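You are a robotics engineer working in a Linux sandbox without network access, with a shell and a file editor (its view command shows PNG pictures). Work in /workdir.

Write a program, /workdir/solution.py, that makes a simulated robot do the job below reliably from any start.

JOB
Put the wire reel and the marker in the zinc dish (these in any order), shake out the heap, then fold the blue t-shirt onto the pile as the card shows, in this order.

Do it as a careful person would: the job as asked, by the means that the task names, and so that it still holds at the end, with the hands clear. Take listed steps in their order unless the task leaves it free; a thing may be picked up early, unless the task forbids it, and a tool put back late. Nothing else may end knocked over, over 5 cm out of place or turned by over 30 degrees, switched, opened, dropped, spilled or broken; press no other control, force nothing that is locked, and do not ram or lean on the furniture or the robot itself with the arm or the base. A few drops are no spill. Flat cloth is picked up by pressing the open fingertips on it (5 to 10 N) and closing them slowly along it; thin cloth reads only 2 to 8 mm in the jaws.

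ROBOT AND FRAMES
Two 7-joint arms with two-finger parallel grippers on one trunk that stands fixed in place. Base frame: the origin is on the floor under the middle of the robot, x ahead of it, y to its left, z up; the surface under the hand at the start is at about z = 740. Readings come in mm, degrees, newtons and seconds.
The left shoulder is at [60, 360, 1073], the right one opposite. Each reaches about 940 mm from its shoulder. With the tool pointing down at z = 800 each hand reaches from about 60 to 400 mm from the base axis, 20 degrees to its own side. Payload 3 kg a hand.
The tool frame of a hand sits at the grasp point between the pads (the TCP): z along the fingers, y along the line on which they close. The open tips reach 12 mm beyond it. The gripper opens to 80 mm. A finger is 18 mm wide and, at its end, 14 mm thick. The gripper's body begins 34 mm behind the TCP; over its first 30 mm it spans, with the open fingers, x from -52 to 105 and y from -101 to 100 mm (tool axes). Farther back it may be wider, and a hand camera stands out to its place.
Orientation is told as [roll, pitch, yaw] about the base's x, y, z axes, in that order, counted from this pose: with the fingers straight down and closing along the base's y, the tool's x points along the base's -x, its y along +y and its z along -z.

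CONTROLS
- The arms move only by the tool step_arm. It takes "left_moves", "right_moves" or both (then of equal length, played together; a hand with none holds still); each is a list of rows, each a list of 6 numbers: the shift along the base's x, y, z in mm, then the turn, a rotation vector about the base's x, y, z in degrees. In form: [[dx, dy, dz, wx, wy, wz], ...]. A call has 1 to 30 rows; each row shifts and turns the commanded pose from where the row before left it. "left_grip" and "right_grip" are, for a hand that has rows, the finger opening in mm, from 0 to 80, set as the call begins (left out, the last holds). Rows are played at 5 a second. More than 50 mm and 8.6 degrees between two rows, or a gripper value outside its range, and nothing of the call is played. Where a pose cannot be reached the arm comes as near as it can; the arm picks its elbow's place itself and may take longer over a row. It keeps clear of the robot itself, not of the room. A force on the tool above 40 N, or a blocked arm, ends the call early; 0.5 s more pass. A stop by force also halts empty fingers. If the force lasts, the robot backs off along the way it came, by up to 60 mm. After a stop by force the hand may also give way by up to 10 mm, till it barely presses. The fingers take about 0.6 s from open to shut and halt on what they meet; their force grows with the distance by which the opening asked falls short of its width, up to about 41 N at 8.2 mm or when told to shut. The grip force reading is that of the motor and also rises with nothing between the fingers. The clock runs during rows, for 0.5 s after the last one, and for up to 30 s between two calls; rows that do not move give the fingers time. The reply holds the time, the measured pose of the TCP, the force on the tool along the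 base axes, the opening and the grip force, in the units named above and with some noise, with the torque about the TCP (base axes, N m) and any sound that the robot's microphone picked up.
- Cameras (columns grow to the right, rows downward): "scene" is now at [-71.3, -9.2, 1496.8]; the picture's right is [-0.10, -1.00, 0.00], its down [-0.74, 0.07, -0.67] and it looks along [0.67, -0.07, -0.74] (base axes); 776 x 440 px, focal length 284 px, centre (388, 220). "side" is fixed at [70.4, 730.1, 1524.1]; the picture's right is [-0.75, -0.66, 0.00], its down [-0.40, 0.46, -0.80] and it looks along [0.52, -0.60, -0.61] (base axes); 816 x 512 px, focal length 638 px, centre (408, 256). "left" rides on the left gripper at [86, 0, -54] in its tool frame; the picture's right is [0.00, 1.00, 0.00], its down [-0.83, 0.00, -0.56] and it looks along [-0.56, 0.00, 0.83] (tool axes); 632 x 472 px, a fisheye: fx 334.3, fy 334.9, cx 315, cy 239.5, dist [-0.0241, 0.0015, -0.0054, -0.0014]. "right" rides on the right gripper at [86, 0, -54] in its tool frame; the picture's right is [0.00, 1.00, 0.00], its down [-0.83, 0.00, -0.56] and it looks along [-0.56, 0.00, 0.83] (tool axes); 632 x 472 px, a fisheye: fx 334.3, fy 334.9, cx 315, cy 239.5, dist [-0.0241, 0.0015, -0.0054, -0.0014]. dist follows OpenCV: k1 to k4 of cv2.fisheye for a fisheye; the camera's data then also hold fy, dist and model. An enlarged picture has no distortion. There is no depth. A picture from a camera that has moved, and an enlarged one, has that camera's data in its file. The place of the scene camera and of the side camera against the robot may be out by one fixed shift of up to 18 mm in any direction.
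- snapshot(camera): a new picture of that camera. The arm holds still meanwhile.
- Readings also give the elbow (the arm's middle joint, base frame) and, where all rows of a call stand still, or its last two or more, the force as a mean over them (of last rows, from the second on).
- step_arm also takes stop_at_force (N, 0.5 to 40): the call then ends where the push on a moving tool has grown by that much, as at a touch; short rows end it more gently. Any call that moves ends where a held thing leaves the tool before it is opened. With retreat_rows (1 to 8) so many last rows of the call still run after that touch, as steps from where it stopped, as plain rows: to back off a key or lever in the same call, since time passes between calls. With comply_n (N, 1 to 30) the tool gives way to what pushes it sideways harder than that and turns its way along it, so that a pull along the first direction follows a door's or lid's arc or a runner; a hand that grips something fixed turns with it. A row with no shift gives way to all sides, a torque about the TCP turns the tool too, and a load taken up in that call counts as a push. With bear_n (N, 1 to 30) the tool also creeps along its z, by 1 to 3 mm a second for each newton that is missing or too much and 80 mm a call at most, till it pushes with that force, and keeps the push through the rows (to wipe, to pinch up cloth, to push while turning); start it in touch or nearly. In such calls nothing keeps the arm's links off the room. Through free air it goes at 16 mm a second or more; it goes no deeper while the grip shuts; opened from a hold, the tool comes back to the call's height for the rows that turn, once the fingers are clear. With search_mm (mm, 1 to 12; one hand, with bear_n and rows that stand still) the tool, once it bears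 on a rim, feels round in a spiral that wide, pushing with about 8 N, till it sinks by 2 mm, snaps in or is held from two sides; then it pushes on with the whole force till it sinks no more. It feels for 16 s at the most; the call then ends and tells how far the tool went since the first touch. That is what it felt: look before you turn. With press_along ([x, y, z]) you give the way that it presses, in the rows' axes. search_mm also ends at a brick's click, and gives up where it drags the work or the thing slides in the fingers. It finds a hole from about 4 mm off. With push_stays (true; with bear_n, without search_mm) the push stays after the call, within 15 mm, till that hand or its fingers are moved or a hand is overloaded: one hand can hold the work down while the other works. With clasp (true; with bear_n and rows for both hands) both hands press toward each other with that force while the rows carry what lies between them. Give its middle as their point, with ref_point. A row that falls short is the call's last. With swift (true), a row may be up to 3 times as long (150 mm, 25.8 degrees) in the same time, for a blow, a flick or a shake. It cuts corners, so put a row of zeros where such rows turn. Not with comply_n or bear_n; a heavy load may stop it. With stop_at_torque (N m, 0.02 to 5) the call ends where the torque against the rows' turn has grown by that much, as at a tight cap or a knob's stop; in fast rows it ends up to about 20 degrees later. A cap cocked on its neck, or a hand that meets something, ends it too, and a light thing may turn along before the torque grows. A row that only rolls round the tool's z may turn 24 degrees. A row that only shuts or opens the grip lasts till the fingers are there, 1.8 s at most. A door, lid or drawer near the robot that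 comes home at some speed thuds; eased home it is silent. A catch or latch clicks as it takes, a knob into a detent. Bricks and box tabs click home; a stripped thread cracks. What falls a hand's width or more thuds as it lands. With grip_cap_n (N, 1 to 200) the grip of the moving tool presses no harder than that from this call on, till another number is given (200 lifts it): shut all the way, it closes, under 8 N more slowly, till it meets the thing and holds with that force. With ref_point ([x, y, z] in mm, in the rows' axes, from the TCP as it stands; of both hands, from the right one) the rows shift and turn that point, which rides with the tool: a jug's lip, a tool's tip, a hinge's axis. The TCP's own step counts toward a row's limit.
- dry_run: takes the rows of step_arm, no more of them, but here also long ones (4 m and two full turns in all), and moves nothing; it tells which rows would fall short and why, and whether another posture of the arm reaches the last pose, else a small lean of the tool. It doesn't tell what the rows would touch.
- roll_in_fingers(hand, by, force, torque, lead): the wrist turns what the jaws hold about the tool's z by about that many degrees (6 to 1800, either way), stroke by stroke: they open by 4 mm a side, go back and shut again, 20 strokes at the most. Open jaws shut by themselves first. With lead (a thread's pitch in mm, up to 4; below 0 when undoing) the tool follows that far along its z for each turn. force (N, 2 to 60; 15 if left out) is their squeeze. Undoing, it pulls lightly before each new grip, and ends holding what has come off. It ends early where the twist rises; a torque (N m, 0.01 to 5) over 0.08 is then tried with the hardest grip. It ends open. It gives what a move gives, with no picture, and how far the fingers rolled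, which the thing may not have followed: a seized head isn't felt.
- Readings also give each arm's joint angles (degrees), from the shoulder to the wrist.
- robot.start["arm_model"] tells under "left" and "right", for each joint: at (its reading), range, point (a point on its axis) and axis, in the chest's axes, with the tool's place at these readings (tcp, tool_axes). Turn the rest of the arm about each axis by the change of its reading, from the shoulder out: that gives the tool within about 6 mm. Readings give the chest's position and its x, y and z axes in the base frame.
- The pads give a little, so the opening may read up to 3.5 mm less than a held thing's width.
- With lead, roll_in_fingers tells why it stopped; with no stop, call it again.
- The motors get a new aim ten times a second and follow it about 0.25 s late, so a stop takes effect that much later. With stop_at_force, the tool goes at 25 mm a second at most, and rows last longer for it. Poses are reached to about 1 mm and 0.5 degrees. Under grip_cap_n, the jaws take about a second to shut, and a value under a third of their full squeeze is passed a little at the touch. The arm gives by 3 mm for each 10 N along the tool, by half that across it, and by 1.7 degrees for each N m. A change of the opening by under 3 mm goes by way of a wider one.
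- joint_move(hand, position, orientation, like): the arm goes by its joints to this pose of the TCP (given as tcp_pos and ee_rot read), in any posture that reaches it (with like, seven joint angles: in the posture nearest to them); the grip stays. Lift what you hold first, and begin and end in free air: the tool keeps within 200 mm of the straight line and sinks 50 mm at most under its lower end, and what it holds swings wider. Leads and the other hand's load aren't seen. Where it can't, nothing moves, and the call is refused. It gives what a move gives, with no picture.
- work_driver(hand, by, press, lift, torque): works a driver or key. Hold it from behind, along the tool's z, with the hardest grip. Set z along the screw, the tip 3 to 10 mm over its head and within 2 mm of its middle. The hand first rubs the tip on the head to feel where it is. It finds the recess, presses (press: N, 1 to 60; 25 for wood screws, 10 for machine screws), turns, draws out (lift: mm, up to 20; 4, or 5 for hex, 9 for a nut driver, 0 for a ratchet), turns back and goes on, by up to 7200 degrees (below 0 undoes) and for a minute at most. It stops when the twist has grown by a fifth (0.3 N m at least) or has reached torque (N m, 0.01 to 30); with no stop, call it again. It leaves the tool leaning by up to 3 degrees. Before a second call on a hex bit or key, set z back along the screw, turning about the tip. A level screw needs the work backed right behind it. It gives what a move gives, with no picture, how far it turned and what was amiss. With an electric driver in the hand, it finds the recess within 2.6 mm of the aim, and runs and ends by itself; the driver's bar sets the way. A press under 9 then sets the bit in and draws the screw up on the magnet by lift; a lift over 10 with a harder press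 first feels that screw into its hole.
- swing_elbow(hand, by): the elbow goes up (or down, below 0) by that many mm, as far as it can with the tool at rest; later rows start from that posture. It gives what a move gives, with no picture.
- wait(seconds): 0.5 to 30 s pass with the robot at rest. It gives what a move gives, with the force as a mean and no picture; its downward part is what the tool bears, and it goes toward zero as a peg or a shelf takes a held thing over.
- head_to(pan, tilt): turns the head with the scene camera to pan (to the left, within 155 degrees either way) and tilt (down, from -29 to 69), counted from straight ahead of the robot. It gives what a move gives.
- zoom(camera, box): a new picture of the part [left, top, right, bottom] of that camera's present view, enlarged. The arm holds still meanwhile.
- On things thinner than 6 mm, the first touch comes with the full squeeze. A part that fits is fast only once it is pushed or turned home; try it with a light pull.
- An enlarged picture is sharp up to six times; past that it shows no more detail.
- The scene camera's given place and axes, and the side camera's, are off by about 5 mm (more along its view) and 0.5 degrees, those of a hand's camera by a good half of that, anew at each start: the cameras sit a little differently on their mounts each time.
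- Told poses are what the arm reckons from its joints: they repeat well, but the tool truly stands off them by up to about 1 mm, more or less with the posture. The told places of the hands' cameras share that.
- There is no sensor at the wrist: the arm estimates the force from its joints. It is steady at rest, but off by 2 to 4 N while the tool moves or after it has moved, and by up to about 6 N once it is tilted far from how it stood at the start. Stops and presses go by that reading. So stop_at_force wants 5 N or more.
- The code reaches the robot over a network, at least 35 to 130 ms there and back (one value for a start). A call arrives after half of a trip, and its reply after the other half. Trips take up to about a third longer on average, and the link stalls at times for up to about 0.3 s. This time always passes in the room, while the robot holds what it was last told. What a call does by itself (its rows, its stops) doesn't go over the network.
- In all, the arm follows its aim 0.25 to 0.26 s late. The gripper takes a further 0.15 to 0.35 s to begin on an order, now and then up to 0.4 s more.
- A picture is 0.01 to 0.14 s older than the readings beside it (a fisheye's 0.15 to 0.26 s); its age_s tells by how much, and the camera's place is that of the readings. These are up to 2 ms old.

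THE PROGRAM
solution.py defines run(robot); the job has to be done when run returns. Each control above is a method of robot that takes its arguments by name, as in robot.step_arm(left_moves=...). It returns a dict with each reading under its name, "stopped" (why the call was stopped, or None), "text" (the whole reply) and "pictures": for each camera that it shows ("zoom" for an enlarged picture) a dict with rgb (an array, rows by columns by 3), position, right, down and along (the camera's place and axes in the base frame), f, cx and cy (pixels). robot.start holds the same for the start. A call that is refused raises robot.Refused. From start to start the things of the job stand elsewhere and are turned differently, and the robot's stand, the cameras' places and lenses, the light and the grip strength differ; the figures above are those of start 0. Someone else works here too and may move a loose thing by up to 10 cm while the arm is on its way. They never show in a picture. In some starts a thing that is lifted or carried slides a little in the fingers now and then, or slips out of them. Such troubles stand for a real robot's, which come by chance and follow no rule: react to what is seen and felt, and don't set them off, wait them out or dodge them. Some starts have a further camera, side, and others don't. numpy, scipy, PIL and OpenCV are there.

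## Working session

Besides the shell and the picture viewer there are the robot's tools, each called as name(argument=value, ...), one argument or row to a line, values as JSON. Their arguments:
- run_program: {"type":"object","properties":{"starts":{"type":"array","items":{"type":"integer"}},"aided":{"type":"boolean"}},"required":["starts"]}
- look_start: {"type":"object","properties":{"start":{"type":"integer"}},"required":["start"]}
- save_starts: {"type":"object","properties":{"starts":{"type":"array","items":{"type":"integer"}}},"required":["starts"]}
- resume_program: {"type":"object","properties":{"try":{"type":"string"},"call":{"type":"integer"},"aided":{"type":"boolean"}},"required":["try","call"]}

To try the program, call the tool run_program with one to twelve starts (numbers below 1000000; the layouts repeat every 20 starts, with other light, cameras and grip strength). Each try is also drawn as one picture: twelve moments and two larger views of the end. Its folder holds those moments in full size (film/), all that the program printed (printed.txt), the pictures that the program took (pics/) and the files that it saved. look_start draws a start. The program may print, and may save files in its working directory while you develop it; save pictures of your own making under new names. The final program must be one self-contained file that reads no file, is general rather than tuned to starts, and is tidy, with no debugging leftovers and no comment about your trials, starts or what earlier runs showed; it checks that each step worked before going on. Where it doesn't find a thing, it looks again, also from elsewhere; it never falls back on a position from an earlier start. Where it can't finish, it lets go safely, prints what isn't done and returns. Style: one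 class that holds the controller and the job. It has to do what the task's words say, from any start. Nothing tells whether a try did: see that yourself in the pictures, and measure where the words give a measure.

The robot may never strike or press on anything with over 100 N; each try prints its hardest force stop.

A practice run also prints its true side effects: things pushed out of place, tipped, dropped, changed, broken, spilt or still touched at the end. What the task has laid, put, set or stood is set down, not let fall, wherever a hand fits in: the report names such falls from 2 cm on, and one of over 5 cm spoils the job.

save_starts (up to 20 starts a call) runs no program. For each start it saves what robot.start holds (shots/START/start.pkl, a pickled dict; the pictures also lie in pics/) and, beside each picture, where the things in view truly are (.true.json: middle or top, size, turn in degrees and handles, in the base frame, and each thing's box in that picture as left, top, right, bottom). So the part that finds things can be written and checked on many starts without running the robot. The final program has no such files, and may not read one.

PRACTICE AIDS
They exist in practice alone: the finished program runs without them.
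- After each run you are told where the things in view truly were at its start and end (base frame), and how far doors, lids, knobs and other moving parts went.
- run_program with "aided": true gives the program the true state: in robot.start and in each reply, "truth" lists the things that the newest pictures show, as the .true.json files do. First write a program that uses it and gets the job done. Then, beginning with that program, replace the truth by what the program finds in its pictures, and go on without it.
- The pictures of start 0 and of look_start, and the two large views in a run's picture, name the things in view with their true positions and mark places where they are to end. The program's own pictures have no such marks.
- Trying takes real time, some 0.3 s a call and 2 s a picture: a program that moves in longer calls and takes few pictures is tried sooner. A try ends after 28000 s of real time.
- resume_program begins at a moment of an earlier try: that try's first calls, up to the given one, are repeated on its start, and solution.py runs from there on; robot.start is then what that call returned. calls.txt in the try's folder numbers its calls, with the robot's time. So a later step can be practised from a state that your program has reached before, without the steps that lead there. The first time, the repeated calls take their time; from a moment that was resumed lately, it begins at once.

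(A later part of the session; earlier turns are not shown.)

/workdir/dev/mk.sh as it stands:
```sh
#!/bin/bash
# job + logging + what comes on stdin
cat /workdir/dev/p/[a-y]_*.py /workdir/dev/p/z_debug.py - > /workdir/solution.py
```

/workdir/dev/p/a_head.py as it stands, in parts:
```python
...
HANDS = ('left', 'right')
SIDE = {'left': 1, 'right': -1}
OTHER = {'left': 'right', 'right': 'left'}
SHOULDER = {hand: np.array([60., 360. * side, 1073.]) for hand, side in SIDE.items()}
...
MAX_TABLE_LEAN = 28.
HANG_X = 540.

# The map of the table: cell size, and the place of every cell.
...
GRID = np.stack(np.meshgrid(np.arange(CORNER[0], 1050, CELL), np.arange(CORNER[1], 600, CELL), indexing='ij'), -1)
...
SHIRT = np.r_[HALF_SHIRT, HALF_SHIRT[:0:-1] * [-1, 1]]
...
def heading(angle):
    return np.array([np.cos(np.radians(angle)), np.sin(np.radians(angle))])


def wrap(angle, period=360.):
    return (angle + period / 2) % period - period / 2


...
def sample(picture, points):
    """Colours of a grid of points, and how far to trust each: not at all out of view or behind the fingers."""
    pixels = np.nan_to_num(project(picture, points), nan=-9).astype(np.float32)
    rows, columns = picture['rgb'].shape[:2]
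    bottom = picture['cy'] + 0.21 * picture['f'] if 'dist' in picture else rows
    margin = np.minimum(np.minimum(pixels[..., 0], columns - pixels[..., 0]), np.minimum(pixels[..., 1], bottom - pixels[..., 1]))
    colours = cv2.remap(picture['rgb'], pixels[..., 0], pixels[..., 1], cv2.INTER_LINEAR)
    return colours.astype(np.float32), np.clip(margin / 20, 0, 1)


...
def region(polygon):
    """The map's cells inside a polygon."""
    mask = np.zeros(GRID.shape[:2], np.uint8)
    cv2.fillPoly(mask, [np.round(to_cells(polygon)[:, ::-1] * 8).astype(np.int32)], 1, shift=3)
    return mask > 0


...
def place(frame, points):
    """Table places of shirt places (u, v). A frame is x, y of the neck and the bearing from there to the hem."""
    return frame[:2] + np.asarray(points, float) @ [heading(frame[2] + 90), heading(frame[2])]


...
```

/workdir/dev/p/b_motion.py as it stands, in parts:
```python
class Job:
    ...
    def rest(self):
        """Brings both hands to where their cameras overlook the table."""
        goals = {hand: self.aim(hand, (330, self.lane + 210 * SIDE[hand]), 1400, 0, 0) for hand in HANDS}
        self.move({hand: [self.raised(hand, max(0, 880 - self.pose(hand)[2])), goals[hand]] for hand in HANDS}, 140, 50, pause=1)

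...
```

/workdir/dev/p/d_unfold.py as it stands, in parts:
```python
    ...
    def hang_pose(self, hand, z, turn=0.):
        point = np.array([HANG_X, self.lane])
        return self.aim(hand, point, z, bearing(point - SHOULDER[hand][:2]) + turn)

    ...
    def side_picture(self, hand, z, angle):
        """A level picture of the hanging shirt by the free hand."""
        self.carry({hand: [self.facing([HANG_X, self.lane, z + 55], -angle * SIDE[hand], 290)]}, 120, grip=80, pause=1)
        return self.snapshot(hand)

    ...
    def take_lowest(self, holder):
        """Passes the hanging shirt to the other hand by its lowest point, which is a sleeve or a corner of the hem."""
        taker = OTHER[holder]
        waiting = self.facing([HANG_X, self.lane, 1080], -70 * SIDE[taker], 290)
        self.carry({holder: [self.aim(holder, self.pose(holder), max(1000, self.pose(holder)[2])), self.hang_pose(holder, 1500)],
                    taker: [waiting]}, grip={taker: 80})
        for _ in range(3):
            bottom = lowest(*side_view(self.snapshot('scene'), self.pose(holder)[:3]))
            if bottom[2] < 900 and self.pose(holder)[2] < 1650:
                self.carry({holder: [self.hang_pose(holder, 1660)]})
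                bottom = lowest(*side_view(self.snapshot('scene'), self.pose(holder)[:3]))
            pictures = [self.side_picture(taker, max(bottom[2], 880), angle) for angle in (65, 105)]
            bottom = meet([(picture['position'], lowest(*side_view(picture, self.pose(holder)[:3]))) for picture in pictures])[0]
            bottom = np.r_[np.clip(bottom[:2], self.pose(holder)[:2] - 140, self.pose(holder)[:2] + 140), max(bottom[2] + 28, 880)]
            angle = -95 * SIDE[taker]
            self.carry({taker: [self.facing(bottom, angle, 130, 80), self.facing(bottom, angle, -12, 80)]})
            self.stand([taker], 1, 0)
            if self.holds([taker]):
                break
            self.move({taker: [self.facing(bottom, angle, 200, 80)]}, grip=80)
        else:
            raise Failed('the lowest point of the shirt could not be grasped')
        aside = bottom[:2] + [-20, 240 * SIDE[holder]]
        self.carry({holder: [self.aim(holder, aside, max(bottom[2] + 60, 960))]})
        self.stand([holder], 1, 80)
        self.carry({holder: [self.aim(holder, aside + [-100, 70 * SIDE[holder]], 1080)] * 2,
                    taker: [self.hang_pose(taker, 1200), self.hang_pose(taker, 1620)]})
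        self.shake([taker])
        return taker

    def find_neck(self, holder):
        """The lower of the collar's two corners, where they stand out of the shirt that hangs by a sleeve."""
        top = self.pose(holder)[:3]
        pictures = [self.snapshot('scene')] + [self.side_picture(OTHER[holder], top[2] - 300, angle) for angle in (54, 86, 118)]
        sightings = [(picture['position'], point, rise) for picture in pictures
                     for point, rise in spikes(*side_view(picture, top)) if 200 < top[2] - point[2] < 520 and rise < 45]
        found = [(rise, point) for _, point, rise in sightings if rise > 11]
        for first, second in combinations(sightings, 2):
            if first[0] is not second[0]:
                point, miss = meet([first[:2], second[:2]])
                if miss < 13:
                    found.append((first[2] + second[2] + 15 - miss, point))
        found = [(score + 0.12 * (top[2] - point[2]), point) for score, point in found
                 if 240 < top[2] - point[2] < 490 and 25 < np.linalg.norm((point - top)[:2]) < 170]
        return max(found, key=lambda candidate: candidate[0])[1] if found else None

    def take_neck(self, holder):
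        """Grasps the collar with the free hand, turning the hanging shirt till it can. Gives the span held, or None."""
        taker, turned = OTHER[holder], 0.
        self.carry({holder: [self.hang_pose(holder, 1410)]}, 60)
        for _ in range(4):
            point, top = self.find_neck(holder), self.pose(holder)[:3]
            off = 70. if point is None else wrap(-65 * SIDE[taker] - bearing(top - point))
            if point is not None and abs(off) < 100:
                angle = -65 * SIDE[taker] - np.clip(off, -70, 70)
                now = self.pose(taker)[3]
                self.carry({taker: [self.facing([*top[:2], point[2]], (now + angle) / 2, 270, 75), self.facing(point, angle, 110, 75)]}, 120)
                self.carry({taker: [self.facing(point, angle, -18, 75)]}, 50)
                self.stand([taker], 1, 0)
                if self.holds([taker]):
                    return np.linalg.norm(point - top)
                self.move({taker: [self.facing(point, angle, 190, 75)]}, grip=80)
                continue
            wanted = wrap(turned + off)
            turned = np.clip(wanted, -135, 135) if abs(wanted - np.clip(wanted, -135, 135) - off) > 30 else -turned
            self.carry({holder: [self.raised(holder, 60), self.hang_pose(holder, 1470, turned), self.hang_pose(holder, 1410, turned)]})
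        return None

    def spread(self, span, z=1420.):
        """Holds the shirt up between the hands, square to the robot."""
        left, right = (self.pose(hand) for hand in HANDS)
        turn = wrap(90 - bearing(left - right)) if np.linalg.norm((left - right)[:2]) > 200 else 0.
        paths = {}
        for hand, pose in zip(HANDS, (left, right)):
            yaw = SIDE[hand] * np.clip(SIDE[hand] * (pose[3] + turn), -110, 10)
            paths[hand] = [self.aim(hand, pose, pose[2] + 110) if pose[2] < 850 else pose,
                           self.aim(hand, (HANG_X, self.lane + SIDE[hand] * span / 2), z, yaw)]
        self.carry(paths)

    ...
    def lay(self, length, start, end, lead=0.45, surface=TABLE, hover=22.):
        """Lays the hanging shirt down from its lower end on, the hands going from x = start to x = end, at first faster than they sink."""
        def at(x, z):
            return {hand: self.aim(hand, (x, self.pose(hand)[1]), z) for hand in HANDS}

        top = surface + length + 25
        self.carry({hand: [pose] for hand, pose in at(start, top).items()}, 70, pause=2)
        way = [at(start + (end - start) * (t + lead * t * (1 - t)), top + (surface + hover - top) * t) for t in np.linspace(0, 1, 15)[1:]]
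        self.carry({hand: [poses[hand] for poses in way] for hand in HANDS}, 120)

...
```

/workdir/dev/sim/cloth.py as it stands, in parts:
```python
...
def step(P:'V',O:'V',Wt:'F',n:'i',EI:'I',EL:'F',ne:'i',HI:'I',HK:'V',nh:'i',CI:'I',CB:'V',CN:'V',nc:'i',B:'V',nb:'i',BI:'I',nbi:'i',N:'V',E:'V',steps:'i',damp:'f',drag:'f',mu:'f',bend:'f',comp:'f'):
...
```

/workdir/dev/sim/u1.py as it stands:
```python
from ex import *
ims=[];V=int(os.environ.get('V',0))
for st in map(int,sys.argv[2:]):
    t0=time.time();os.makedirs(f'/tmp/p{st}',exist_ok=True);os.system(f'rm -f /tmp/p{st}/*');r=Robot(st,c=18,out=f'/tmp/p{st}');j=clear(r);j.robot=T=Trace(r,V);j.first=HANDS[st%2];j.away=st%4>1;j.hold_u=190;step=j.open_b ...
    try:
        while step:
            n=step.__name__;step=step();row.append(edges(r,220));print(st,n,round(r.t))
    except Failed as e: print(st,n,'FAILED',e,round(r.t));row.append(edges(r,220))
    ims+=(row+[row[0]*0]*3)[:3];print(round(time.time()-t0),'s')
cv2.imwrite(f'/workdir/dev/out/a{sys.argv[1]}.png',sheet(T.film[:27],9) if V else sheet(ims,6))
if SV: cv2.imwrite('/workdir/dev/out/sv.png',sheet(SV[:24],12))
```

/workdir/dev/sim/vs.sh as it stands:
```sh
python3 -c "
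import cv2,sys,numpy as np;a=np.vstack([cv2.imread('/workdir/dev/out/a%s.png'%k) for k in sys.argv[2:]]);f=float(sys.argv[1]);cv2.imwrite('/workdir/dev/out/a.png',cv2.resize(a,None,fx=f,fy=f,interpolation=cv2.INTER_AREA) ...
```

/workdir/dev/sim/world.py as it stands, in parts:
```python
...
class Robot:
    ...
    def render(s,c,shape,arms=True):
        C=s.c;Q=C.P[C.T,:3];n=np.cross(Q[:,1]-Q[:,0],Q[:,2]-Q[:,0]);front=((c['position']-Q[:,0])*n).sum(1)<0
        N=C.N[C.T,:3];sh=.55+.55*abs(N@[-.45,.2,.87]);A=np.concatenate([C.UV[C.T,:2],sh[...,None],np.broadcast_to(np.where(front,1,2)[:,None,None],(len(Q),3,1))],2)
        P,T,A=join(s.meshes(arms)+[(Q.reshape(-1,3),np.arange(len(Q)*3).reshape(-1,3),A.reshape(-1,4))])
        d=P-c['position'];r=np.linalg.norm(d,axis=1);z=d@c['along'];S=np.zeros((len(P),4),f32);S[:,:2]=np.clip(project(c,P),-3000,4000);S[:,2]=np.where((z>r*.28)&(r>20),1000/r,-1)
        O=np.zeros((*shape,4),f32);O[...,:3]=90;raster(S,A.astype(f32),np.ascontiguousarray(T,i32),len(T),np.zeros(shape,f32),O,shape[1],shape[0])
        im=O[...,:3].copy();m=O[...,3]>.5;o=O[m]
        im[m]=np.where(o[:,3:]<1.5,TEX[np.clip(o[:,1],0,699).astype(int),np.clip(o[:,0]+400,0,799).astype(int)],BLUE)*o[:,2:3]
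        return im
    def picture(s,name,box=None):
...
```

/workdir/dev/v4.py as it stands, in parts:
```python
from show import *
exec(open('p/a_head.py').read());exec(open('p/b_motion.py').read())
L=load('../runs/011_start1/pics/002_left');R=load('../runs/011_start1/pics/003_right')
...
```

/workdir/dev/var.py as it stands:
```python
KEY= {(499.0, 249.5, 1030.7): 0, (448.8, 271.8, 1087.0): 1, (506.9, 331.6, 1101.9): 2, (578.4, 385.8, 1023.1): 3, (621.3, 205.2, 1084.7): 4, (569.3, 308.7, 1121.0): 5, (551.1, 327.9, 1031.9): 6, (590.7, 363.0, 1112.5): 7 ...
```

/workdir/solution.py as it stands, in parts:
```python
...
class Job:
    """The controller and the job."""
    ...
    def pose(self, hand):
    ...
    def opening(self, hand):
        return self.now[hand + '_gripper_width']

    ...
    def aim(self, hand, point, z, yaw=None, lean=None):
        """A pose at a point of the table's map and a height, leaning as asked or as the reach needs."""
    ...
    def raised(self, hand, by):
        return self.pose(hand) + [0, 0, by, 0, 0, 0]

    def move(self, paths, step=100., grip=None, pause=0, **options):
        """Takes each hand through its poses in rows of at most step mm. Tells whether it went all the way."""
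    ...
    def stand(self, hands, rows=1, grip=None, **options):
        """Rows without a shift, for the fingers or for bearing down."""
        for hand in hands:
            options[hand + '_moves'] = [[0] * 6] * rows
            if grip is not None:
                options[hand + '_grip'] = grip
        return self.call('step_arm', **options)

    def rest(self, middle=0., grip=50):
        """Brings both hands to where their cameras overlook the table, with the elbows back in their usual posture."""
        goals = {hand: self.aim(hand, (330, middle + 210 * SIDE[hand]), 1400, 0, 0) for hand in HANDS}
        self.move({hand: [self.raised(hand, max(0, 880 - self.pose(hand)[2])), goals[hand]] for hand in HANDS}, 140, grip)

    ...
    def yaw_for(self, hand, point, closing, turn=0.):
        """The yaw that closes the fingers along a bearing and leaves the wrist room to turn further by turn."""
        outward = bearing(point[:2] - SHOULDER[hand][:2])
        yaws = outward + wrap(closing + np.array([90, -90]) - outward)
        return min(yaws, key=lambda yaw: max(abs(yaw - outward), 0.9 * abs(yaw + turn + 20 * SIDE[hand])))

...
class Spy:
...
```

View /workdir/dev/out/sv.png

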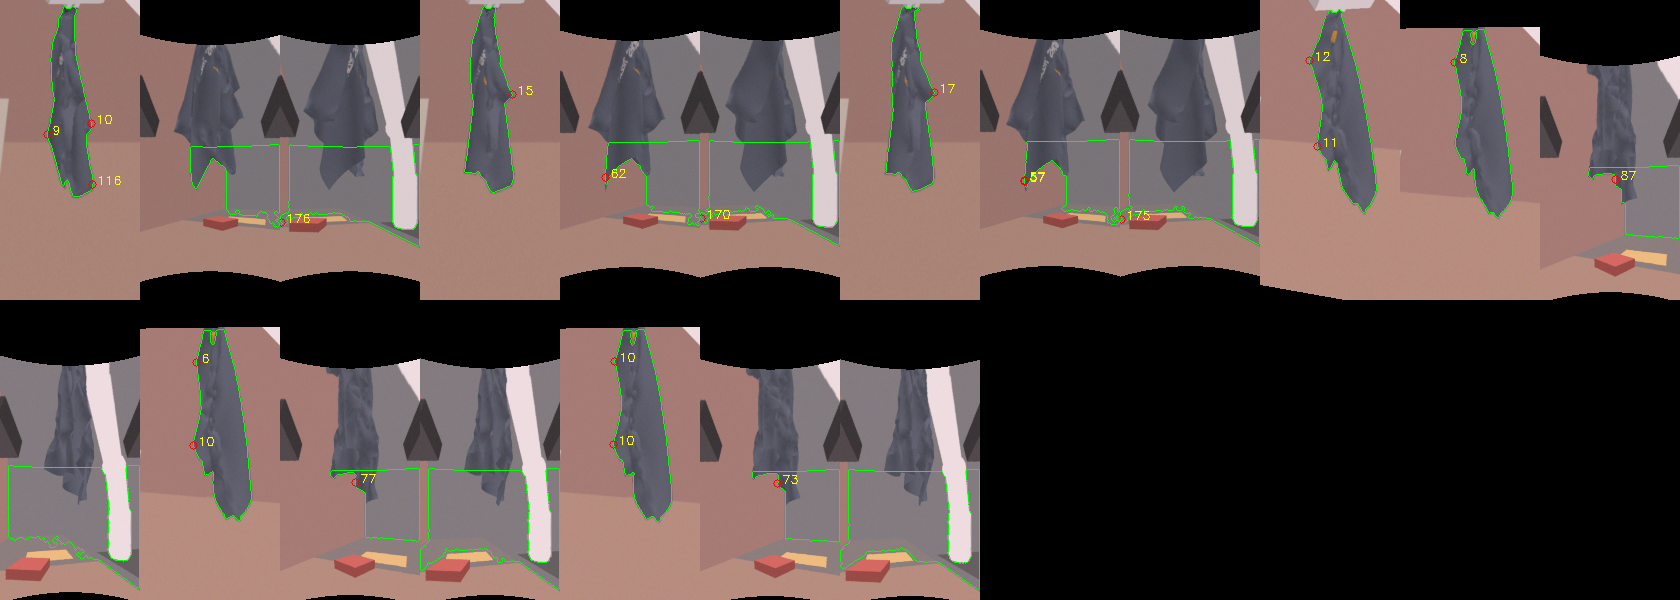

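```bash
cd /workdir/dev; python3 - <<'E'
f='p/a_head.py';s=open(f).read()
s=s.replace('''    bottom = picture['cy'] + 0.21 * picture['f'] if 'dist' in picture else rows
    margin = np.minimum(np.minimum(pixels[..., 0], columns - pixels[..., 0]), np.minimum(pixels[..., 1], bottom - pixels[..., 1]))
''','''    margin = np.minimum(pixels, [columns, rows] - pixels).min(-1)
    if 'dist' in picture:
        across, down = np.moveaxis(pixels - [picture['cx'], picture['cy']], -1, 0)
        between = np.minimum(0.31 * picture['f'] - np.abs(across), 0.58 * picture['f'] - down)
        margin = np.minimum(margin, np.maximum(0.24 * picture['f'] - down, between))
''').replace("not at all out of view or behind the fingers","not at all out of view or behind the open fingers")
open(f,'w').write(s)
f='p/b_motion.py';s=open(f).read()
s=s.replace("for hand in HANDS}, 140, 50, pause=1)","for hand in HANDS}, 140, 80, pause=1)")
open(f,'w').write(s)
f='p/d_unfold.py';s=open(f).read()
s=s.replace("max(bottom[2], 880), angle)","max(bottom[2] - 50, 835), angle)").replace("if bottom[2] < 900 and","if bottom[2] < 930 and")
open(f,'w').write(s)
f='sim/world.py';s=open(f).read()
s=s.replace("O[...,:3]=90;","O[...,:3]=(170,128,112);")
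open(f,'w').write(s)
E
cd sim;export OMP_NUM_THREADS=1; python3 u1.py 1 1 2 > /tmp/o1 2>&1 & python3 u1.py 2 3 4 >/tmp/o2 2>&1; wait; cat /tmp/o1 /tmp/o2 | cut -c1-260; sh vs.sh 1 1 2
```

```text
#27 33 take_neck<open_by_collar l:540,0,1410 [-241,643] left hand out of reach: row 1 short by 9 mm at [ 540.   -0. 1470.] q[ 49.  26. -31.  26.  18. 113.  -4.]
#35 41 take_neck<open_by_collar l:540,0,1410 [-241,643] left hand out of reach: row 2 short by 6 mm at [ 540.   -0. 1470.] q[ 41.  26. -11.  23.   7. 113.  48.]
#43 48 take_neck<open_by_collar l:540,0,1410 [-241,643] left hand out of reach: row 1 short by 11 mm at [ 540.   -0. 1470.] q[ 35.  27.   7.  21.  -4. 115. -72.]
1 open_by_collar 73
1 open_by_hem 109
   collar [-359, 296, 152] 5.0 274
#86 115 pinch<pinch_pair l:-93,254,832 r:-514,163,764 left hand out of reach: row 10 short by 349 mm at [-333.  498.  760.] q[ 37. -99. 104. 153.  74. 146.  83.]
#91 125 rest<look l:355,188,1423 r:330,-210,1400 left hand out of reach: row 16 short by 40 mm at [ 330.  210. 1400.] q[-164.  -74.    1.   77.  -75.  179.  119.]
   collar [-363, 291, 155] 5.0 263
#94 129 pinch<pinch_pair l:279,527,1174 r:-517,153,763 left hand out of reach: row 10 short by 761 mm at [-360.  498.  760.] q[-164.  -73.   98.  148.  -62.  179.  119.]
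#98 135 let_go<pinch_pair l:355,398,1299 r:-517,153,843 left hand out of reach: row 5 short by 154 mm at [ 279.  527. 1264.] q[-146.  -99.   43.  164. -164.  172.   46.]
#99 139 rest<look l:354,174,1424 r:330,-210,1400 left hand out of reach: row 9 short by 49 mm at [ 330.  210. 1400.] q[-164.  -73.   -2.   77.  -80.  179.  109.]
   collar [-367, 279, 153] 5.0 267
#102 144 pinch<pinch_pair l:287,509,1095 r:-523,145,763 left hand out of reach: row 10 short by 720 mm at [-349.  483.  760.] q[-164.  -76.  115.  147.  -46.  179.  119.]
#106 150 let_go<pinch_pair l:362,553,1116 r:-523,145,843 left hand out of reach: row 6 short by 111 mm at [ 287.  509. 1185.] q[-145.  -99.   86.  173. -164.  161.   -7.]
1 open_by_shoulders FAILED the shoulders could not be pinched 150
22 s
#27 32 take_neck<open_by_collar r:540,0,1410 [-327,196] right hand out of reach: row 1 short by 9 mm at [ 540.   -0. 1470.] q[ 49.  26. -31.  26.  18. 113.  -4.]
#38 47 take_neck<open_by_collar l:258,-3,957 left hand out of reach: row 3 short by 39 mm at [225. -22. 963.] q[-17. -72. 108. 135. 164. -24. -63.]
#42 53 side_picture<find_neck l:491,218,1136 left hand out of reach: row 3 short by 82 mm at [ 520.  289. 1165.] q[  97.  -83.  -62.  138.  123.  -27. -191.]
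#44 57 side_picture<find_neck l:676,256,1165 left hand out of reach: row 1 short by 35 mm at [ 538.  228. 1143.] q[ 102.  -72.  -68.  127.  138.  -26. -209.]
#46 59 take_neck<open_by_collar r:540,0,1410 [-327,196] right hand out of reach: row 1 short by 10 mm at [ 540.   -0. 1470.] q[ 40.  27.  -8.  21.   5. 115. -71.]
#57 80 take_neck<open_by_collar l:258,-3,957 left hand out of reach: row 3 short by 39 mm at [225. -22. 963.] q[-17. -72. 108. 135. 164. -24. -63.]
#83 119 take_neck<open_by_collar r:258,3,957 right hand out of reach: row 3 short by 39 mm at [225.  22. 963.] q[-17. -73. 108. 135. 164. -24. -62.]
#87 126 side_picture<find_neck r:492,-217,1135 right hand out of reach: row 3 short by 83 mm at [ 520. -289. 1165.] q[  96.  -81.  -62.  138.  124.  -26. -192.]
#89 130 side_picture<find_neck r:676,-256,1165 right hand out of reach: row 1 short by 51 mm at [ 538. -227. 1142.] q[  97.  -65.  -68.  135.  135.  -13. -204.]
#94 141 spread<open_by_collar l:540,171,1500 [217,649] r:551,-166,1349 [-118,539] right hand out of reach: row 6 short by 151 mm at [ 540. -171. 1500.] q[  30.  -19.   -4.  108.  164.  -20. -140.]
#96 147 lay<open_by_collar l:890,173,1480 [217,649] r:889,-168,1477 [-118,539] left hand out of reach: row 6 short by 11 mm at [ 900.  171. 1485.] q[ 12.  53.   2.  20.  -2.  15. -23.] right hand out of reach: row 6 short by 13 mm at [ 900. -166. 1485.] q[ 21.
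#97 154 lay<open_by_collar l:290,173,790 [217,649] r:290,-168,790 [-118,539] left hand out of reach: row 12 short by 280 mm at [377. 173. 989.] q[ 19.  69.  75.  18. -63. 140.   4.] right hand out of reach: row 9 short by 170 mm at [ 488. -168. 1138.] q[ 35.  
2 open_by_collar 155
2 open_by_hem 177
   collar [702, -134, 27] 76.25 21
2 open_by_shoulders 200
36 s
#30 40 take_neck<open_by_collar r:258,3,957 right hand out of reach: row 3 short by 39 mm at [225.  22. 963.] q[-17. -72. 108. 135. 164. -24. -62.]
#34 47 side_picture<find_neck r:491,-218,1136 right hand out of reach: row 3 short by 82 mm at [ 520. -289. 1165.] q[  96.  -83.  -62.  138.  123.  -27. -191.]
#36 51 side_picture<find_neck r:676,-256,1165 right hand out of reach: row 1 short by 35 mm at [ 538. -228. 1143.] q[ 102.  -72.  -68.  127.  138.  -26. -209.]
#38 55 take_neck<open_by_collar r:388,15,1133 right hand out of reach: row 10 short by 26 mm at [ 373.   33. 1142.] q[-33. -65.  85. 123. 164. -22. -92.]
#41 61 spread<open_by_collar l:540,133,1500 [-88,53] r:541,-132,1366 [230,208] right hand out of reach: row 5 short by 134 mm at [ 540. -133. 1500.] q[  58.  -16.  -21.   99.  153.  -31. -127.]
#43 68 lay<open_by_collar l:881,134,1476 [-88,53] r:839,-183,1456 [230,208] right hand out of reach: row 6 short by 85 mm at [ 900. -132. 1485.] q[ 154.  -36. -119.   73.    4.   -9.  -15.] left hand out of reach: row 6 short by 21 mm at [ 900.  133. 1485.] q[
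3 open_by_collar 74
3 open_by_hem FAILED the hem does not lie open 76
16 s
#36 44 side_picture<find_neck l:495,173,1144 left hand out of reach: row 3 short by 56 mm at [ 520.  219. 1165.] q[ 104.  -73.  -66.  128.  140.  -28. -207.]
#38 47 side_picture<find_neck l:582,92,1108 left hand out of reach: row 4 short by 145 mm at [ 676.  186. 1165.] q[ 120.  -70.  -76.  122.  115.  -13. -198.]
#40 49 take_neck<open_by_collar r:540,-70,1410 [-241,643] right hand out of reach: row 1 short by 3 mm at [ 540.  -70. 1470.] q[ 34.  21.  -6.  28.   3. 118.  -1.]
#44 54 side_picture<find_neck l:494,172,1143 left hand out of reach: row 3 short by 58 mm at [ 520.  219. 1165.] q[ 104.  -73.  -66.  129.  140.  -27. -206.]
#46 57 side_picture<find_neck l:580,94,1116 left hand out of reach: row 4 short by 142 mm at [ 676.  186. 1165.] q[ 121.  -75.  -74.  120.  116.  -19. -199.]
#48 60 take_neck<open_by_collar l:566,146,939 left hand out of reach: row 2 short by 53 mm at [533. 200. 939.] q[ 109.  -89.  -87.  137.  106.  -24. -197.]
#53 71 lay<open_by_collar l:889,169,1480 [241,668] r:900,-307,1485 [-241,643] left hand out of reach: row 6 short by 12 mm at [ 900.  167. 1485.] q[ 14.  53.  -4.  20.   5.  15. -85.]
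#54 76 lay<open_by_collar l:290,169,790 [241,668] r:290,-307,790 [-241,643] left hand out of reach: row 12 short by 248 mm at [ 410.  169. 1038.] q[ 40.  66. -91.  17.  78. 143. -79.]
4 open_by_collar 80
4 open_by_hem 101
   collar [790, -116, 174] 21.475365 405
#80 115 lay<open_by_shoulders l:924,125,1367 [147,663] r:940,-260,1372 [-235,610] left hand out of reach: row 6 short by 18 mm at [ 940.  120. 1372.] q[ 15.  62.   2.  18.  -3.  14. -51.]
#81 120 lay<open_by_shoulders l:268,125,762 [147,663] r:268,-260,762 [-235,610] left hand out of reach: row 13 short by 277 mm at [361. 125. 893.] q[ 29.  81.  66.  17. -60. 129. -21.]
4 open_by_shoulders 122
20 s
```

```bash
cd /workdir/dev; python3 - <<'E'
f='p/a_head.py';s=open(f).read()
s=s.replace("HANG_X = 540.\n","HANG_X, SPREAD_X = 600., 520.  # how far out one hand and two hands hold the shirt up\n")
open(f,'w').write(s)
f='p/d_unfold.py';s=open(f).read()
s=s.replace("self.aim(hand, (HANG_X, self.lane + SIDE[hand] * span / 2), z, yaw)","self.aim(hand, (SPREAD_X, self.lane + SIDE[hand] * span / 2), z, yaw)")
s=s.replace("for angle in (65, 105)","for angle in (70, 108)").replace("(54, 86, 118)","(62, 92, 122)").replace("-70 * SIDE[taker], 290","-75 * SIDE[taker], 290")
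s=s.replace("-65 * SIDE[taker]","-87 * SIDE[taker]").replace("abs(off) < 100","abs(off) < 75").replace("np.clip(off, -70, 70)","np.clip(off, -42, 42)")
s=s.replace("[self.raised(holder, 60), self.hang_pose(holder, 1470, turned)","[self.hang_pose(holder, 1470, before), self.hang_pose(holder, 1470, turned)")
s=s.replace('''            wanted = wrap(turned + off)
            turned = np.clip(wanted, -135, 135) if abs(wanted - np.clip(wanted, -135, 135) - off) > 30 else -turned
''','''            before, turned = turned, np.clip(wrap(turned + off), -130, 130)
            if abs(turned - before) < 30:
                turned = -before
''')
s=s.replace('''        top = surface + length + 25
''','''        top = surface + length + 25
        for hand in HANDS:
            start = min(start, SHOULDER[hand][0] + np.sqrt(915 ** 2 - (top - SHOULDER[hand][2]) ** 2 - (self.pose(hand) [1] - SHOULDER[hand][1]) ** 2))
'''.replace(") [1]",")[1]"))
s=s.replace("self.hang_pose(holder, 1660)","self.hang_pose(holder, 1640)").replace("[2] < 1650","[2] < 1600").replace("self.hang_pose(taker, 1620)","self.hang_pose(taker, 1600)")
open(f,'w').write(s)
E
cat > air.py <<'E'
class Air(Job):
    def holds(s,hands): return all(s.opening(h)<20 for h in hands)
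    def grab_heap(s,h): s.rest();s.move({h:[s.aim(h,(500,-50+s.lane),980,s.yaw_for(h,np.array([500,-50.]),90))]});s.stand([h],1,0)
    def look(s,z=0): s.rest();s.colours=np.zeros(GRID.shape[:2]+(3,),np.float32);return region(place(np.array(s.frames.pop(0),float),SHIRT))
    def find_neck(s,h):
        top=s.pose(h)[:3]
        for a in(62,92,122): s.side_picture(OTHER[h],top[2]-300,a)
        a,d=s.fins.pop(0);return top+np.r_[110*heading(a*SIDE[OTHER[h]]),-d]
    def tighten(s,w): s.spread(w)
    def snapshot(s,c): return Job.snapshot(s,c) if s.pics else dict(s.robot.start['pictures'][c],position=s.pose(c)[:3] if c!='scene' else np.array([-50,0,1540.]))
    def carry(s,paths,step=100.,**o): s.move(paths,step,**o)
def run(robot):
    global lowest,print_mask,side_view
    st=KEY.get(tuple(robot.start['left_tcp_pos']),1);j=Air(Spy(robot));j.pics=st<4;j.first=HANDS[st%2];j.away=st%4>1;j.hold_u=190;j.lane=-70 if st==4 else 0
    lowest=lambda *a:np.array([600+(60,-60,0,30,0)[st],j.lane+(40,-40,0,60,0)[st],(930,1080,980,900,930)[st]],float);print_mask=lambda c,m:np.ones(100*(st!=2))
    j.fins=[[(-60,330),(160,330)],[(-120,330),(25,450)],[(160,450)],[(90,330)],[(25,330)]][st]
    j.frames=[(100,j.lane,0),(250,j.lane,0) if j.away else (820,j.lane,180)];step=j.open_by_collar
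    while step: step=step()
    j.rest()
E
cat air.py var.py | ./mk.sh; cd sim; cat > s1.py <<'E'
from ex import *
import runpy
for st in map(int,sys.argv[1:]):
    g=runpy.run_path('/workdir/solution.py');r=Robot(st,True,c=24);r.start['left_tcp_pos']=[k for k,v in g['KEY'].items() if v==st][0];g['run'](r);print(st,r.t,*r.notes[:8],sep='\n')
E
python3 s1.py 0 3 | cut -c1-200
```

```text
0
129.13919999999115
left hand out of reach: row 3 short by 23 mm at [ 754.  246. 1165.] q[  -6.   67.  -13.   16.   78.  128. -100.]
right hand out of reach: row 7 short by 6 mm at [ 600.   -0. 1470.] q[ 161.  -28.  -92.   56.  -42.   87. -115.]
left hand out of reach: row 3 short by 23 mm at [ 754.  246. 1165.] q[  -6.   67.  -10.   16.   75.  128. -100.]
3
117.4847999999916
right hand out of reach: row 3 short by 23 mm at [ 754. -246. 1165.] q[  -3.   67.  -27.   16.   91.  130. -100.]
right hand out of reach: row 2 short by 77 mm at [ 672. -260. 1080.] q[ -8.  78. -19.  11.  91. 128. -97.]
```

```bash
cd /workdir/dev; sed -i 's/(62, 92, 122)/(60, 88, 115)/' p/d_unfold.py; sed -i 's/(62,92,122)/(60,88,115)/' air.py; cat air.py var.py | ./mk.sh
```

```text
(no output)
```

run_program(
  starts=[0,1,2,3,4],
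)

```text
start 0: the program ran to its end; ended at 134 s after 72 calls; force stops 0; side effects: none; picture: runs/013_start0/film.png
truly, at the start (base frame, mm): wire reel middle [384.0, 66.0, 754.0], turned 73.0 degrees; odds dish top [763.0, -625.0, 744.0], turned -90.0 degrees; marker middle [492.0, -398.0, 749.0], turned 52.0 degrees; blue t-shirt middle [496.0, -153.0, 784.0], its own corners (two of the hem, then the upper outer ends) [[503.0, -247.0, 743.0], [477.0, -143.0, 742.0], [621.0, -234.0, 752.0], [436.0, -222.0, 741.0]], the middle of its top edge [527.0, -44.0, 744.0], 12% lying open; red towel middle [677.0, 370.0, 760.0], its own corners [[639.0, 365.0, 741.0], [599.0, 300.0, 762.0], [626.0, 326.0, 772.0], [707.0, 492.0, 741.0]], 25% lying open; clamp strap middle [503.0, 539.0, 756.0], turned 2.0 degrees; wing nut middle [426.0, 539.0, 759.0], turned -50.0 degrees; bent rod middle [625.0, 532.0, 762.0], turned -88.0 degrees
truly, at the end (base frame, mm): wire reel middle [384.0, 66.0, 754.0], turned 73.0 degrees; odds dish top [763.0, -625.0, 744.0], turned -90.0 degrees; marker middle [492.0, -398.0, 749.0], turned 52.0 degrees; blue t-shirt middle [496.0, -153.0, 784.0], its own corners (two of the hem, then the upper outer ends) [[503.0, -247.0, 743.0], [477.0, -143.0, 742.0], [621.0, -234.0, 752.0], [436.0, -222.0, 741.0]], the middle of its top edge [527.0, -44.0, 744.0], 12% lying open

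start 1: the program ran to its end; ended at 123 s after 72 calls; force stops 4, the hardest at 83 N; side effects: none; picture: runs/013_start1/film.png
truly, at the start (base frame, mm): wire reel middle [412.0, 139.0, 754.0], turned 101.0 degrees; odds dish top [763.0, -525.0, 744.0], turned -90.0 degrees; marker middle [460.0, -288.0, 749.0], turned 57.0 degrees; blue t-shirt middle [496.0, -53.0, 784.0], its own corners (two of the hem, then the upper outer ends) [[503.0, -147.0, 743.0], [477.0, -43.0, 742.0], [621.0, -134.0, 752.0], [436.0, -122.0, 741.0]], the middle of its top edge [527.0, 56.0, 744.0], 12% lying open; red towel middle [677.0, 470.0, 760.0], its own corners [[639.0, 465.0, 741.0], [599.0, 400.0, 762.0], [626.0, 426.0, 772.0], [707.0, 592.0, 741.0]], 25% lying open
truly, at the end (base frame, mm): wire reel middle [412.0, 139.0, 754.0], turned 101.0 degrees; odds dish top [763.0, -525.0, 744.0], turned -90.0 degrees; marker middle [460.0, -288.0, 749.0], turned 57.0 degrees; blue t-shirt middle [496.0, -53.0, 784.0], its own corners (two of the hem, then the upper outer ends) [[503.0, -147.0, 743.0], [477.0, -43.0, 742.0], [621.0, -134.0, 752.0], [436.0, -122.0, 741.0]], the middle of its top edge [527.0, 56.0, 744.0], 12% lying open

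start 2: the program ran to its end; ended at 115 s after 56 calls; force stops 1, the hardest at 40 N; side effects: none; picture: runs/013_start2/film.png
truly, at the start (base frame, mm): wire reel middle [415.0, 139.0, 754.0], turned 75.0 degrees; odds dish top [763.0, -525.0, 744.0], turned -90.0 degrees; marker middle [479.0, -296.0, 749.0], turned 60.0 degrees; blue t-shirt middle [541.0, -36.0, 784.0], its own corners (two of the hem, then the upper outer ends) [[533.0, 57.0, 743.0], [559.0, -47.0, 742.0], [415.0, 44.0, 752.0], [600.0, 32.0, 741.0]], the middle of its top edge [509.0, -146.0, 744.0], 12% lying open; red towel middle [677.0, 470.0, 760.0], its own corners [[638.0, 465.0, 741.0], [599.0, 400.0, 762.0], [626.0, 427.0, 772.0], [707.0, 593.0, 741.0]], 25% lying open
truly, at the end (base frame, mm): wire reel middle [415.0, 139.0, 754.0], turned 75.0 degrees; odds dish top [763.0, -525.0, 744.0], turned -90.0 degrees; marker middle [479.0, -296.0, 749.0], turned 60.0 degrees; blue t-shirt middle [541.0, -36.0, 784.0], its own corners (two of the hem, then the upper outer ends) [[533.0, 57.0, 743.0], [559.0, -47.0, 742.0], [415.0, 44.0, 752.0], [600.0, 32.0, 741.0]], the middle of its top edge [509.0, -146.0, 744.0], 12% lying open

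start 3: the program ran to its end; ended at 130 s after 67 calls; force stops 1, the hardest at 112 N; side effects: none; picture: runs/013_start3/film.png
truly, at the start (base frame, mm): wire reel middle [459.0, 185.0, 754.0], turned 94.0 degrees; odds dish top [763.0, -525.0, 744.0], turned -90.0 degrees; marker middle [465.0, -300.0, 749.0], turned 72.0 degrees; blue t-shirt middle [541.0, -36.0, 784.0], its own corners (two of the hem, then the upper outer ends) [[533.0, 57.0, 743.0], [559.0, -47.0, 742.0], [415.0, 44.0, 752.0], [600.0, 32.0, 741.0]], the middle of its top edge [509.0, -146.0, 744.0], 12% lying open; red towel middle [677.0, 470.0, 760.0], its own corners [[638.0, 465.0, 741.0], [599.0, 400.0, 762.0], [626.0, 427.0, 772.0], [707.0, 593.0, 741.0]], 25% lying open; bent rod middle [624.0, 632.0, 762.0], turned -88.0 degrees; clamp strap middle [503.0, 639.0, 756.0], turned 2.0 degrees; wing nut middle [426.0, 639.0, 759.0], turned -50.0 degrees; bent rod middle [624.0, 714.0, 762.0], turned -92.0 degrees; clamp strap middle [503.0, 714.0, 756.0], turned -3.0 degrees; rod board middle [551.0, 714.0, 749.0], turned -90.0 degrees; wing nut middle [426.0, 714.0, 759.0], turned -70.0 degrees
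truly, at the end (base frame, mm): wire reel middle [459.0, 185.0, 754.0], turned 94.0 degrees; odds dish top [763.0, -525.0, 744.0], turned -90.0 degrees; marker middle [465.0, -300.0, 749.0], turned 72.0 degrees; blue t-shirt middle [541.0, -36.0, 784.0], its own corners (two of the hem, then the upper outer ends) [[533.0, 57.0, 743.0], [559.0, -47.0, 742.0], [415.0, 44.0, 752.0], [600.0, 32.0, 741.0]], the middle of its top edge [509.0, -146.0, 744.0], 12% lying open

start 4: the program ran to its end; ended at 131 s after 57 calls; force stops 1, the hardest at 40 N; side effects: none; picture: runs/013_start4/film.png
truly, at the start (base frame, mm): wire reel middle [457.0, -33.0, 754.0], turned 98.0 degrees; odds dish top [763.0, -725.0, 744.0], turned -90.0 degrees; marker middle [430.0, -502.0, 749.0], turned 76.0 degrees; blue t-shirt middle [496.0, -253.0, 784.0], its own corners (two of the hem, then the upper outer ends) [[503.0, -347.0, 743.0], [477.0, -243.0, 742.0], [621.0, -334.0, 752.0], [436.0, -322.0, 741.0]], the middle of its top edge [527.0, -144.0, 744.0], 12% lying open; red towel middle [677.0, 270.0, 760.0], its own corners [[639.0, 265.0, 741.0], [599.0, 200.0, 762.0], [626.0, 226.0, 772.0], [707.0, 392.0, 741.0]], 25% lying open; bent rod middle [625.0, 432.0, 762.0], turned -88.0 degrees; clamp strap middle [503.0, 439.0, 756.0], turned 2.0 degrees; bent rod middle [625.0, 514.0, 762.0], turned -92.0 degrees; wing nut middle [426.0, 439.0, 759.0], turned -50.0 degrees
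truly, at the end (base frame, mm): wire reel middle [457.0, -33.0, 754.0], turned 98.0 degrees; odds dish top [763.0, -725.0, 744.0], turned -90.0 degrees; marker middle [430.0, -502.0, 749.0], turned 76.0 degrees; blue t-shirt middle [495.0, -253.0, 784.0], its own corners (two of the hem, then the upper outer ends) [[503.0, -347.0, 743.0], [477.0, -243.0, 742.0], [621.0, -334.0, 752.0], [436.0, -322.0, 741.0]], the middle of its top edge [527.0, -144.0, 744.0], 12% lying open
```

```bash
cd /workdir; cat > dev/pr.sh <<'E'
#!/bin/bash
# calls with remarks
python3 - "$@" <<'P'
import sys,re
for r in sys.argv[1:]:
    L=open(f'/workdir/runs/{r}/log.txt').read().split('\n');print('==',r)
    for i,l in enumerate(L):
        if l.startswith('     !'):
            l=re.sub(r'approached as far as the arm can|\(the readings.*|the force on the tool passed its limit','',l)
            print(re.sub(r' r\[[^]]*\]| w[\d.]+| F[-\d,]+','',L[i-1])[:190]);print(l[3:190])
P
E
chmod +x dev/pr.sh; dev/pr.sh 013_start{0,1,2,3,4}
```

```text
== 013_start0
#15 t26.1|36 carry<take_lowest 9  l:540,350,1080 q[-9,-12,10,131,2,61,-34] r:600,0,1595 q[165,-26,-94,47,-47,71,13]
  ! right hand out of reach, : row 9 (row 9: joint 1 at its end (1 is at the shoulder); short by 6.0 mm and 1.0 degrees)
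#24 t37.9|58 carry<take_neck 8  r:601,-2,1440 q[164,-30,-94,54,-43,91,16]
  ! right hand out of reach, : row 1 (row 1: joint 1 at its end (1 is at the shoulder); short by 30.0 mm and 4.0 degrees)
== 013_start1
#15 t24.0|33 carry<take_lowest 9  l:599,0,1597 q[164,-26,-94,48,-47,70,14] r:421,-350,1080 q[4,-34,-2,150,-1,64,-31]
  ! left hand out of reach, : row 9 (row 9: joint 1 at its end (1 is at the shoulder); short by 3.0 mm and 0.0 degrees)
#24 t35.7|55 carry<take_neck 8  l:600,1,1441 q[164,-30,-94,54,-43,91,15]
  ! left hand out of reach, : row 1 (row 1: joint 1 at its end (1 is at the shoulder); short by 28.0 mm and 4.0 degrees)
#31 t43.4|70 carry<take_neck 3  r:745,-220,991 q[161,-85,-113,26,4,114,-103]
  ! right hand out of reach, : row 3 (row 3: the arm is stretched; short by 92.0 mm and 7.0 degrees)
#36 t54.3|84 carry<lay 7  l:833,223,1485 q[149,-43,-96,53,-71,49,-1] r:834,-229,1486 q[149,-34,-114,59,-52,36,-78]
  ! stopped in row 6 (right hand):  at 83 N 
#37 t55.1|85 carry<lay 15  l:828,226,1490 q[149,-43,-96,53,-71,49,-1] r:833,-226,1487 q[151,-34,-114,57,-53,36,-80]
  ! stopped in row 1 (right hand):  at 40 N 
#39 t57.4|87 let_go<open_by_collar 2  l:828,227,1546 q[152,-44,-99,49,-78,35,3] r:834,-228,1540 q[155,-36,-119,51,-61,24,-73]
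  ! stopped in row 2 (right hand):  at 40 N 
#40 t58.2|88 rest<look 9  l:828,223,1544 q[152,-43,-99,50,-78,35,5] r:834,-231,1523 q[152,-34,-120,57,-63,19,-68]
  ! stopped in row 1 (right hand):  at 66 N 
== 013_start2
#15 t24.9|33 carry<take_lowest 9  l:481,309,1079 q[-13,-23,19,140,8,62,-33] r:598,-2,1595 q[164,-26,-94,48,-47,71,14]
  ! right hand out of reach, : row 9 (row 9: joint 1 at its end (1 is at the shoulder); short by 6.0 mm and 1.0 degrees)
#25 t41.9|59 carry<take_neck 3  l:488,48,961 q[42,1,-8,149,164,46,-171]
  ! left hand out of reach, : row 3 (row 3: joint 5 at its end (1 is at the shoulder); short by 31.0 mm and 0.0 degrees)
#42 t83.6|109 carry<lay 14  l:888,233,822 q[-10,71,33,55,-42,45,-22] r:891,-234,828 q[160,-83,-116,52,-75,57,-14]
  ! stopped in row 14 (right hand):  at 40 N 
== 013_start3
#31 t49.4|73 carry<lay 7  l:828,170,1487 q[45,32,-52,53,40,37,-36] r:827,-169,1491 q[36,26,-33,56,23,31,-86]
  ! stopped in row 6 (right hand):  at 112 N 
== 013_start4
#18 t38.0|45 carry<take_neck 2  l:742,153,1081 q[5,74,-28,20,97,125,-103]
  ! left hand out of reach, : row 2 (row 2: the arm is stretched; short by 95.0 mm and 7.0 degrees)
#23 t49.2|59 carry<lay 7  l:831,97,1483 q[42,37,-46,45,41,34,-106] r:831,-240,1484 q[158,-36,-118,45,-48,52,-5]
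  ! stopped in row 7 (left hand):  at 40 N 
#34 t80.7|96 carry<swap_hands 14  l:288,-69,909 q[164,-23,-103,138,-34,42,119] r:732,-150,901 q[17,38,0,89,0,53,-108]
  ! left hand out of reach, : row 11 (row 11: joint 1, 7 at its end (1 is at the shoulder); short by 10.0 mm and 1.0 degrees)
```

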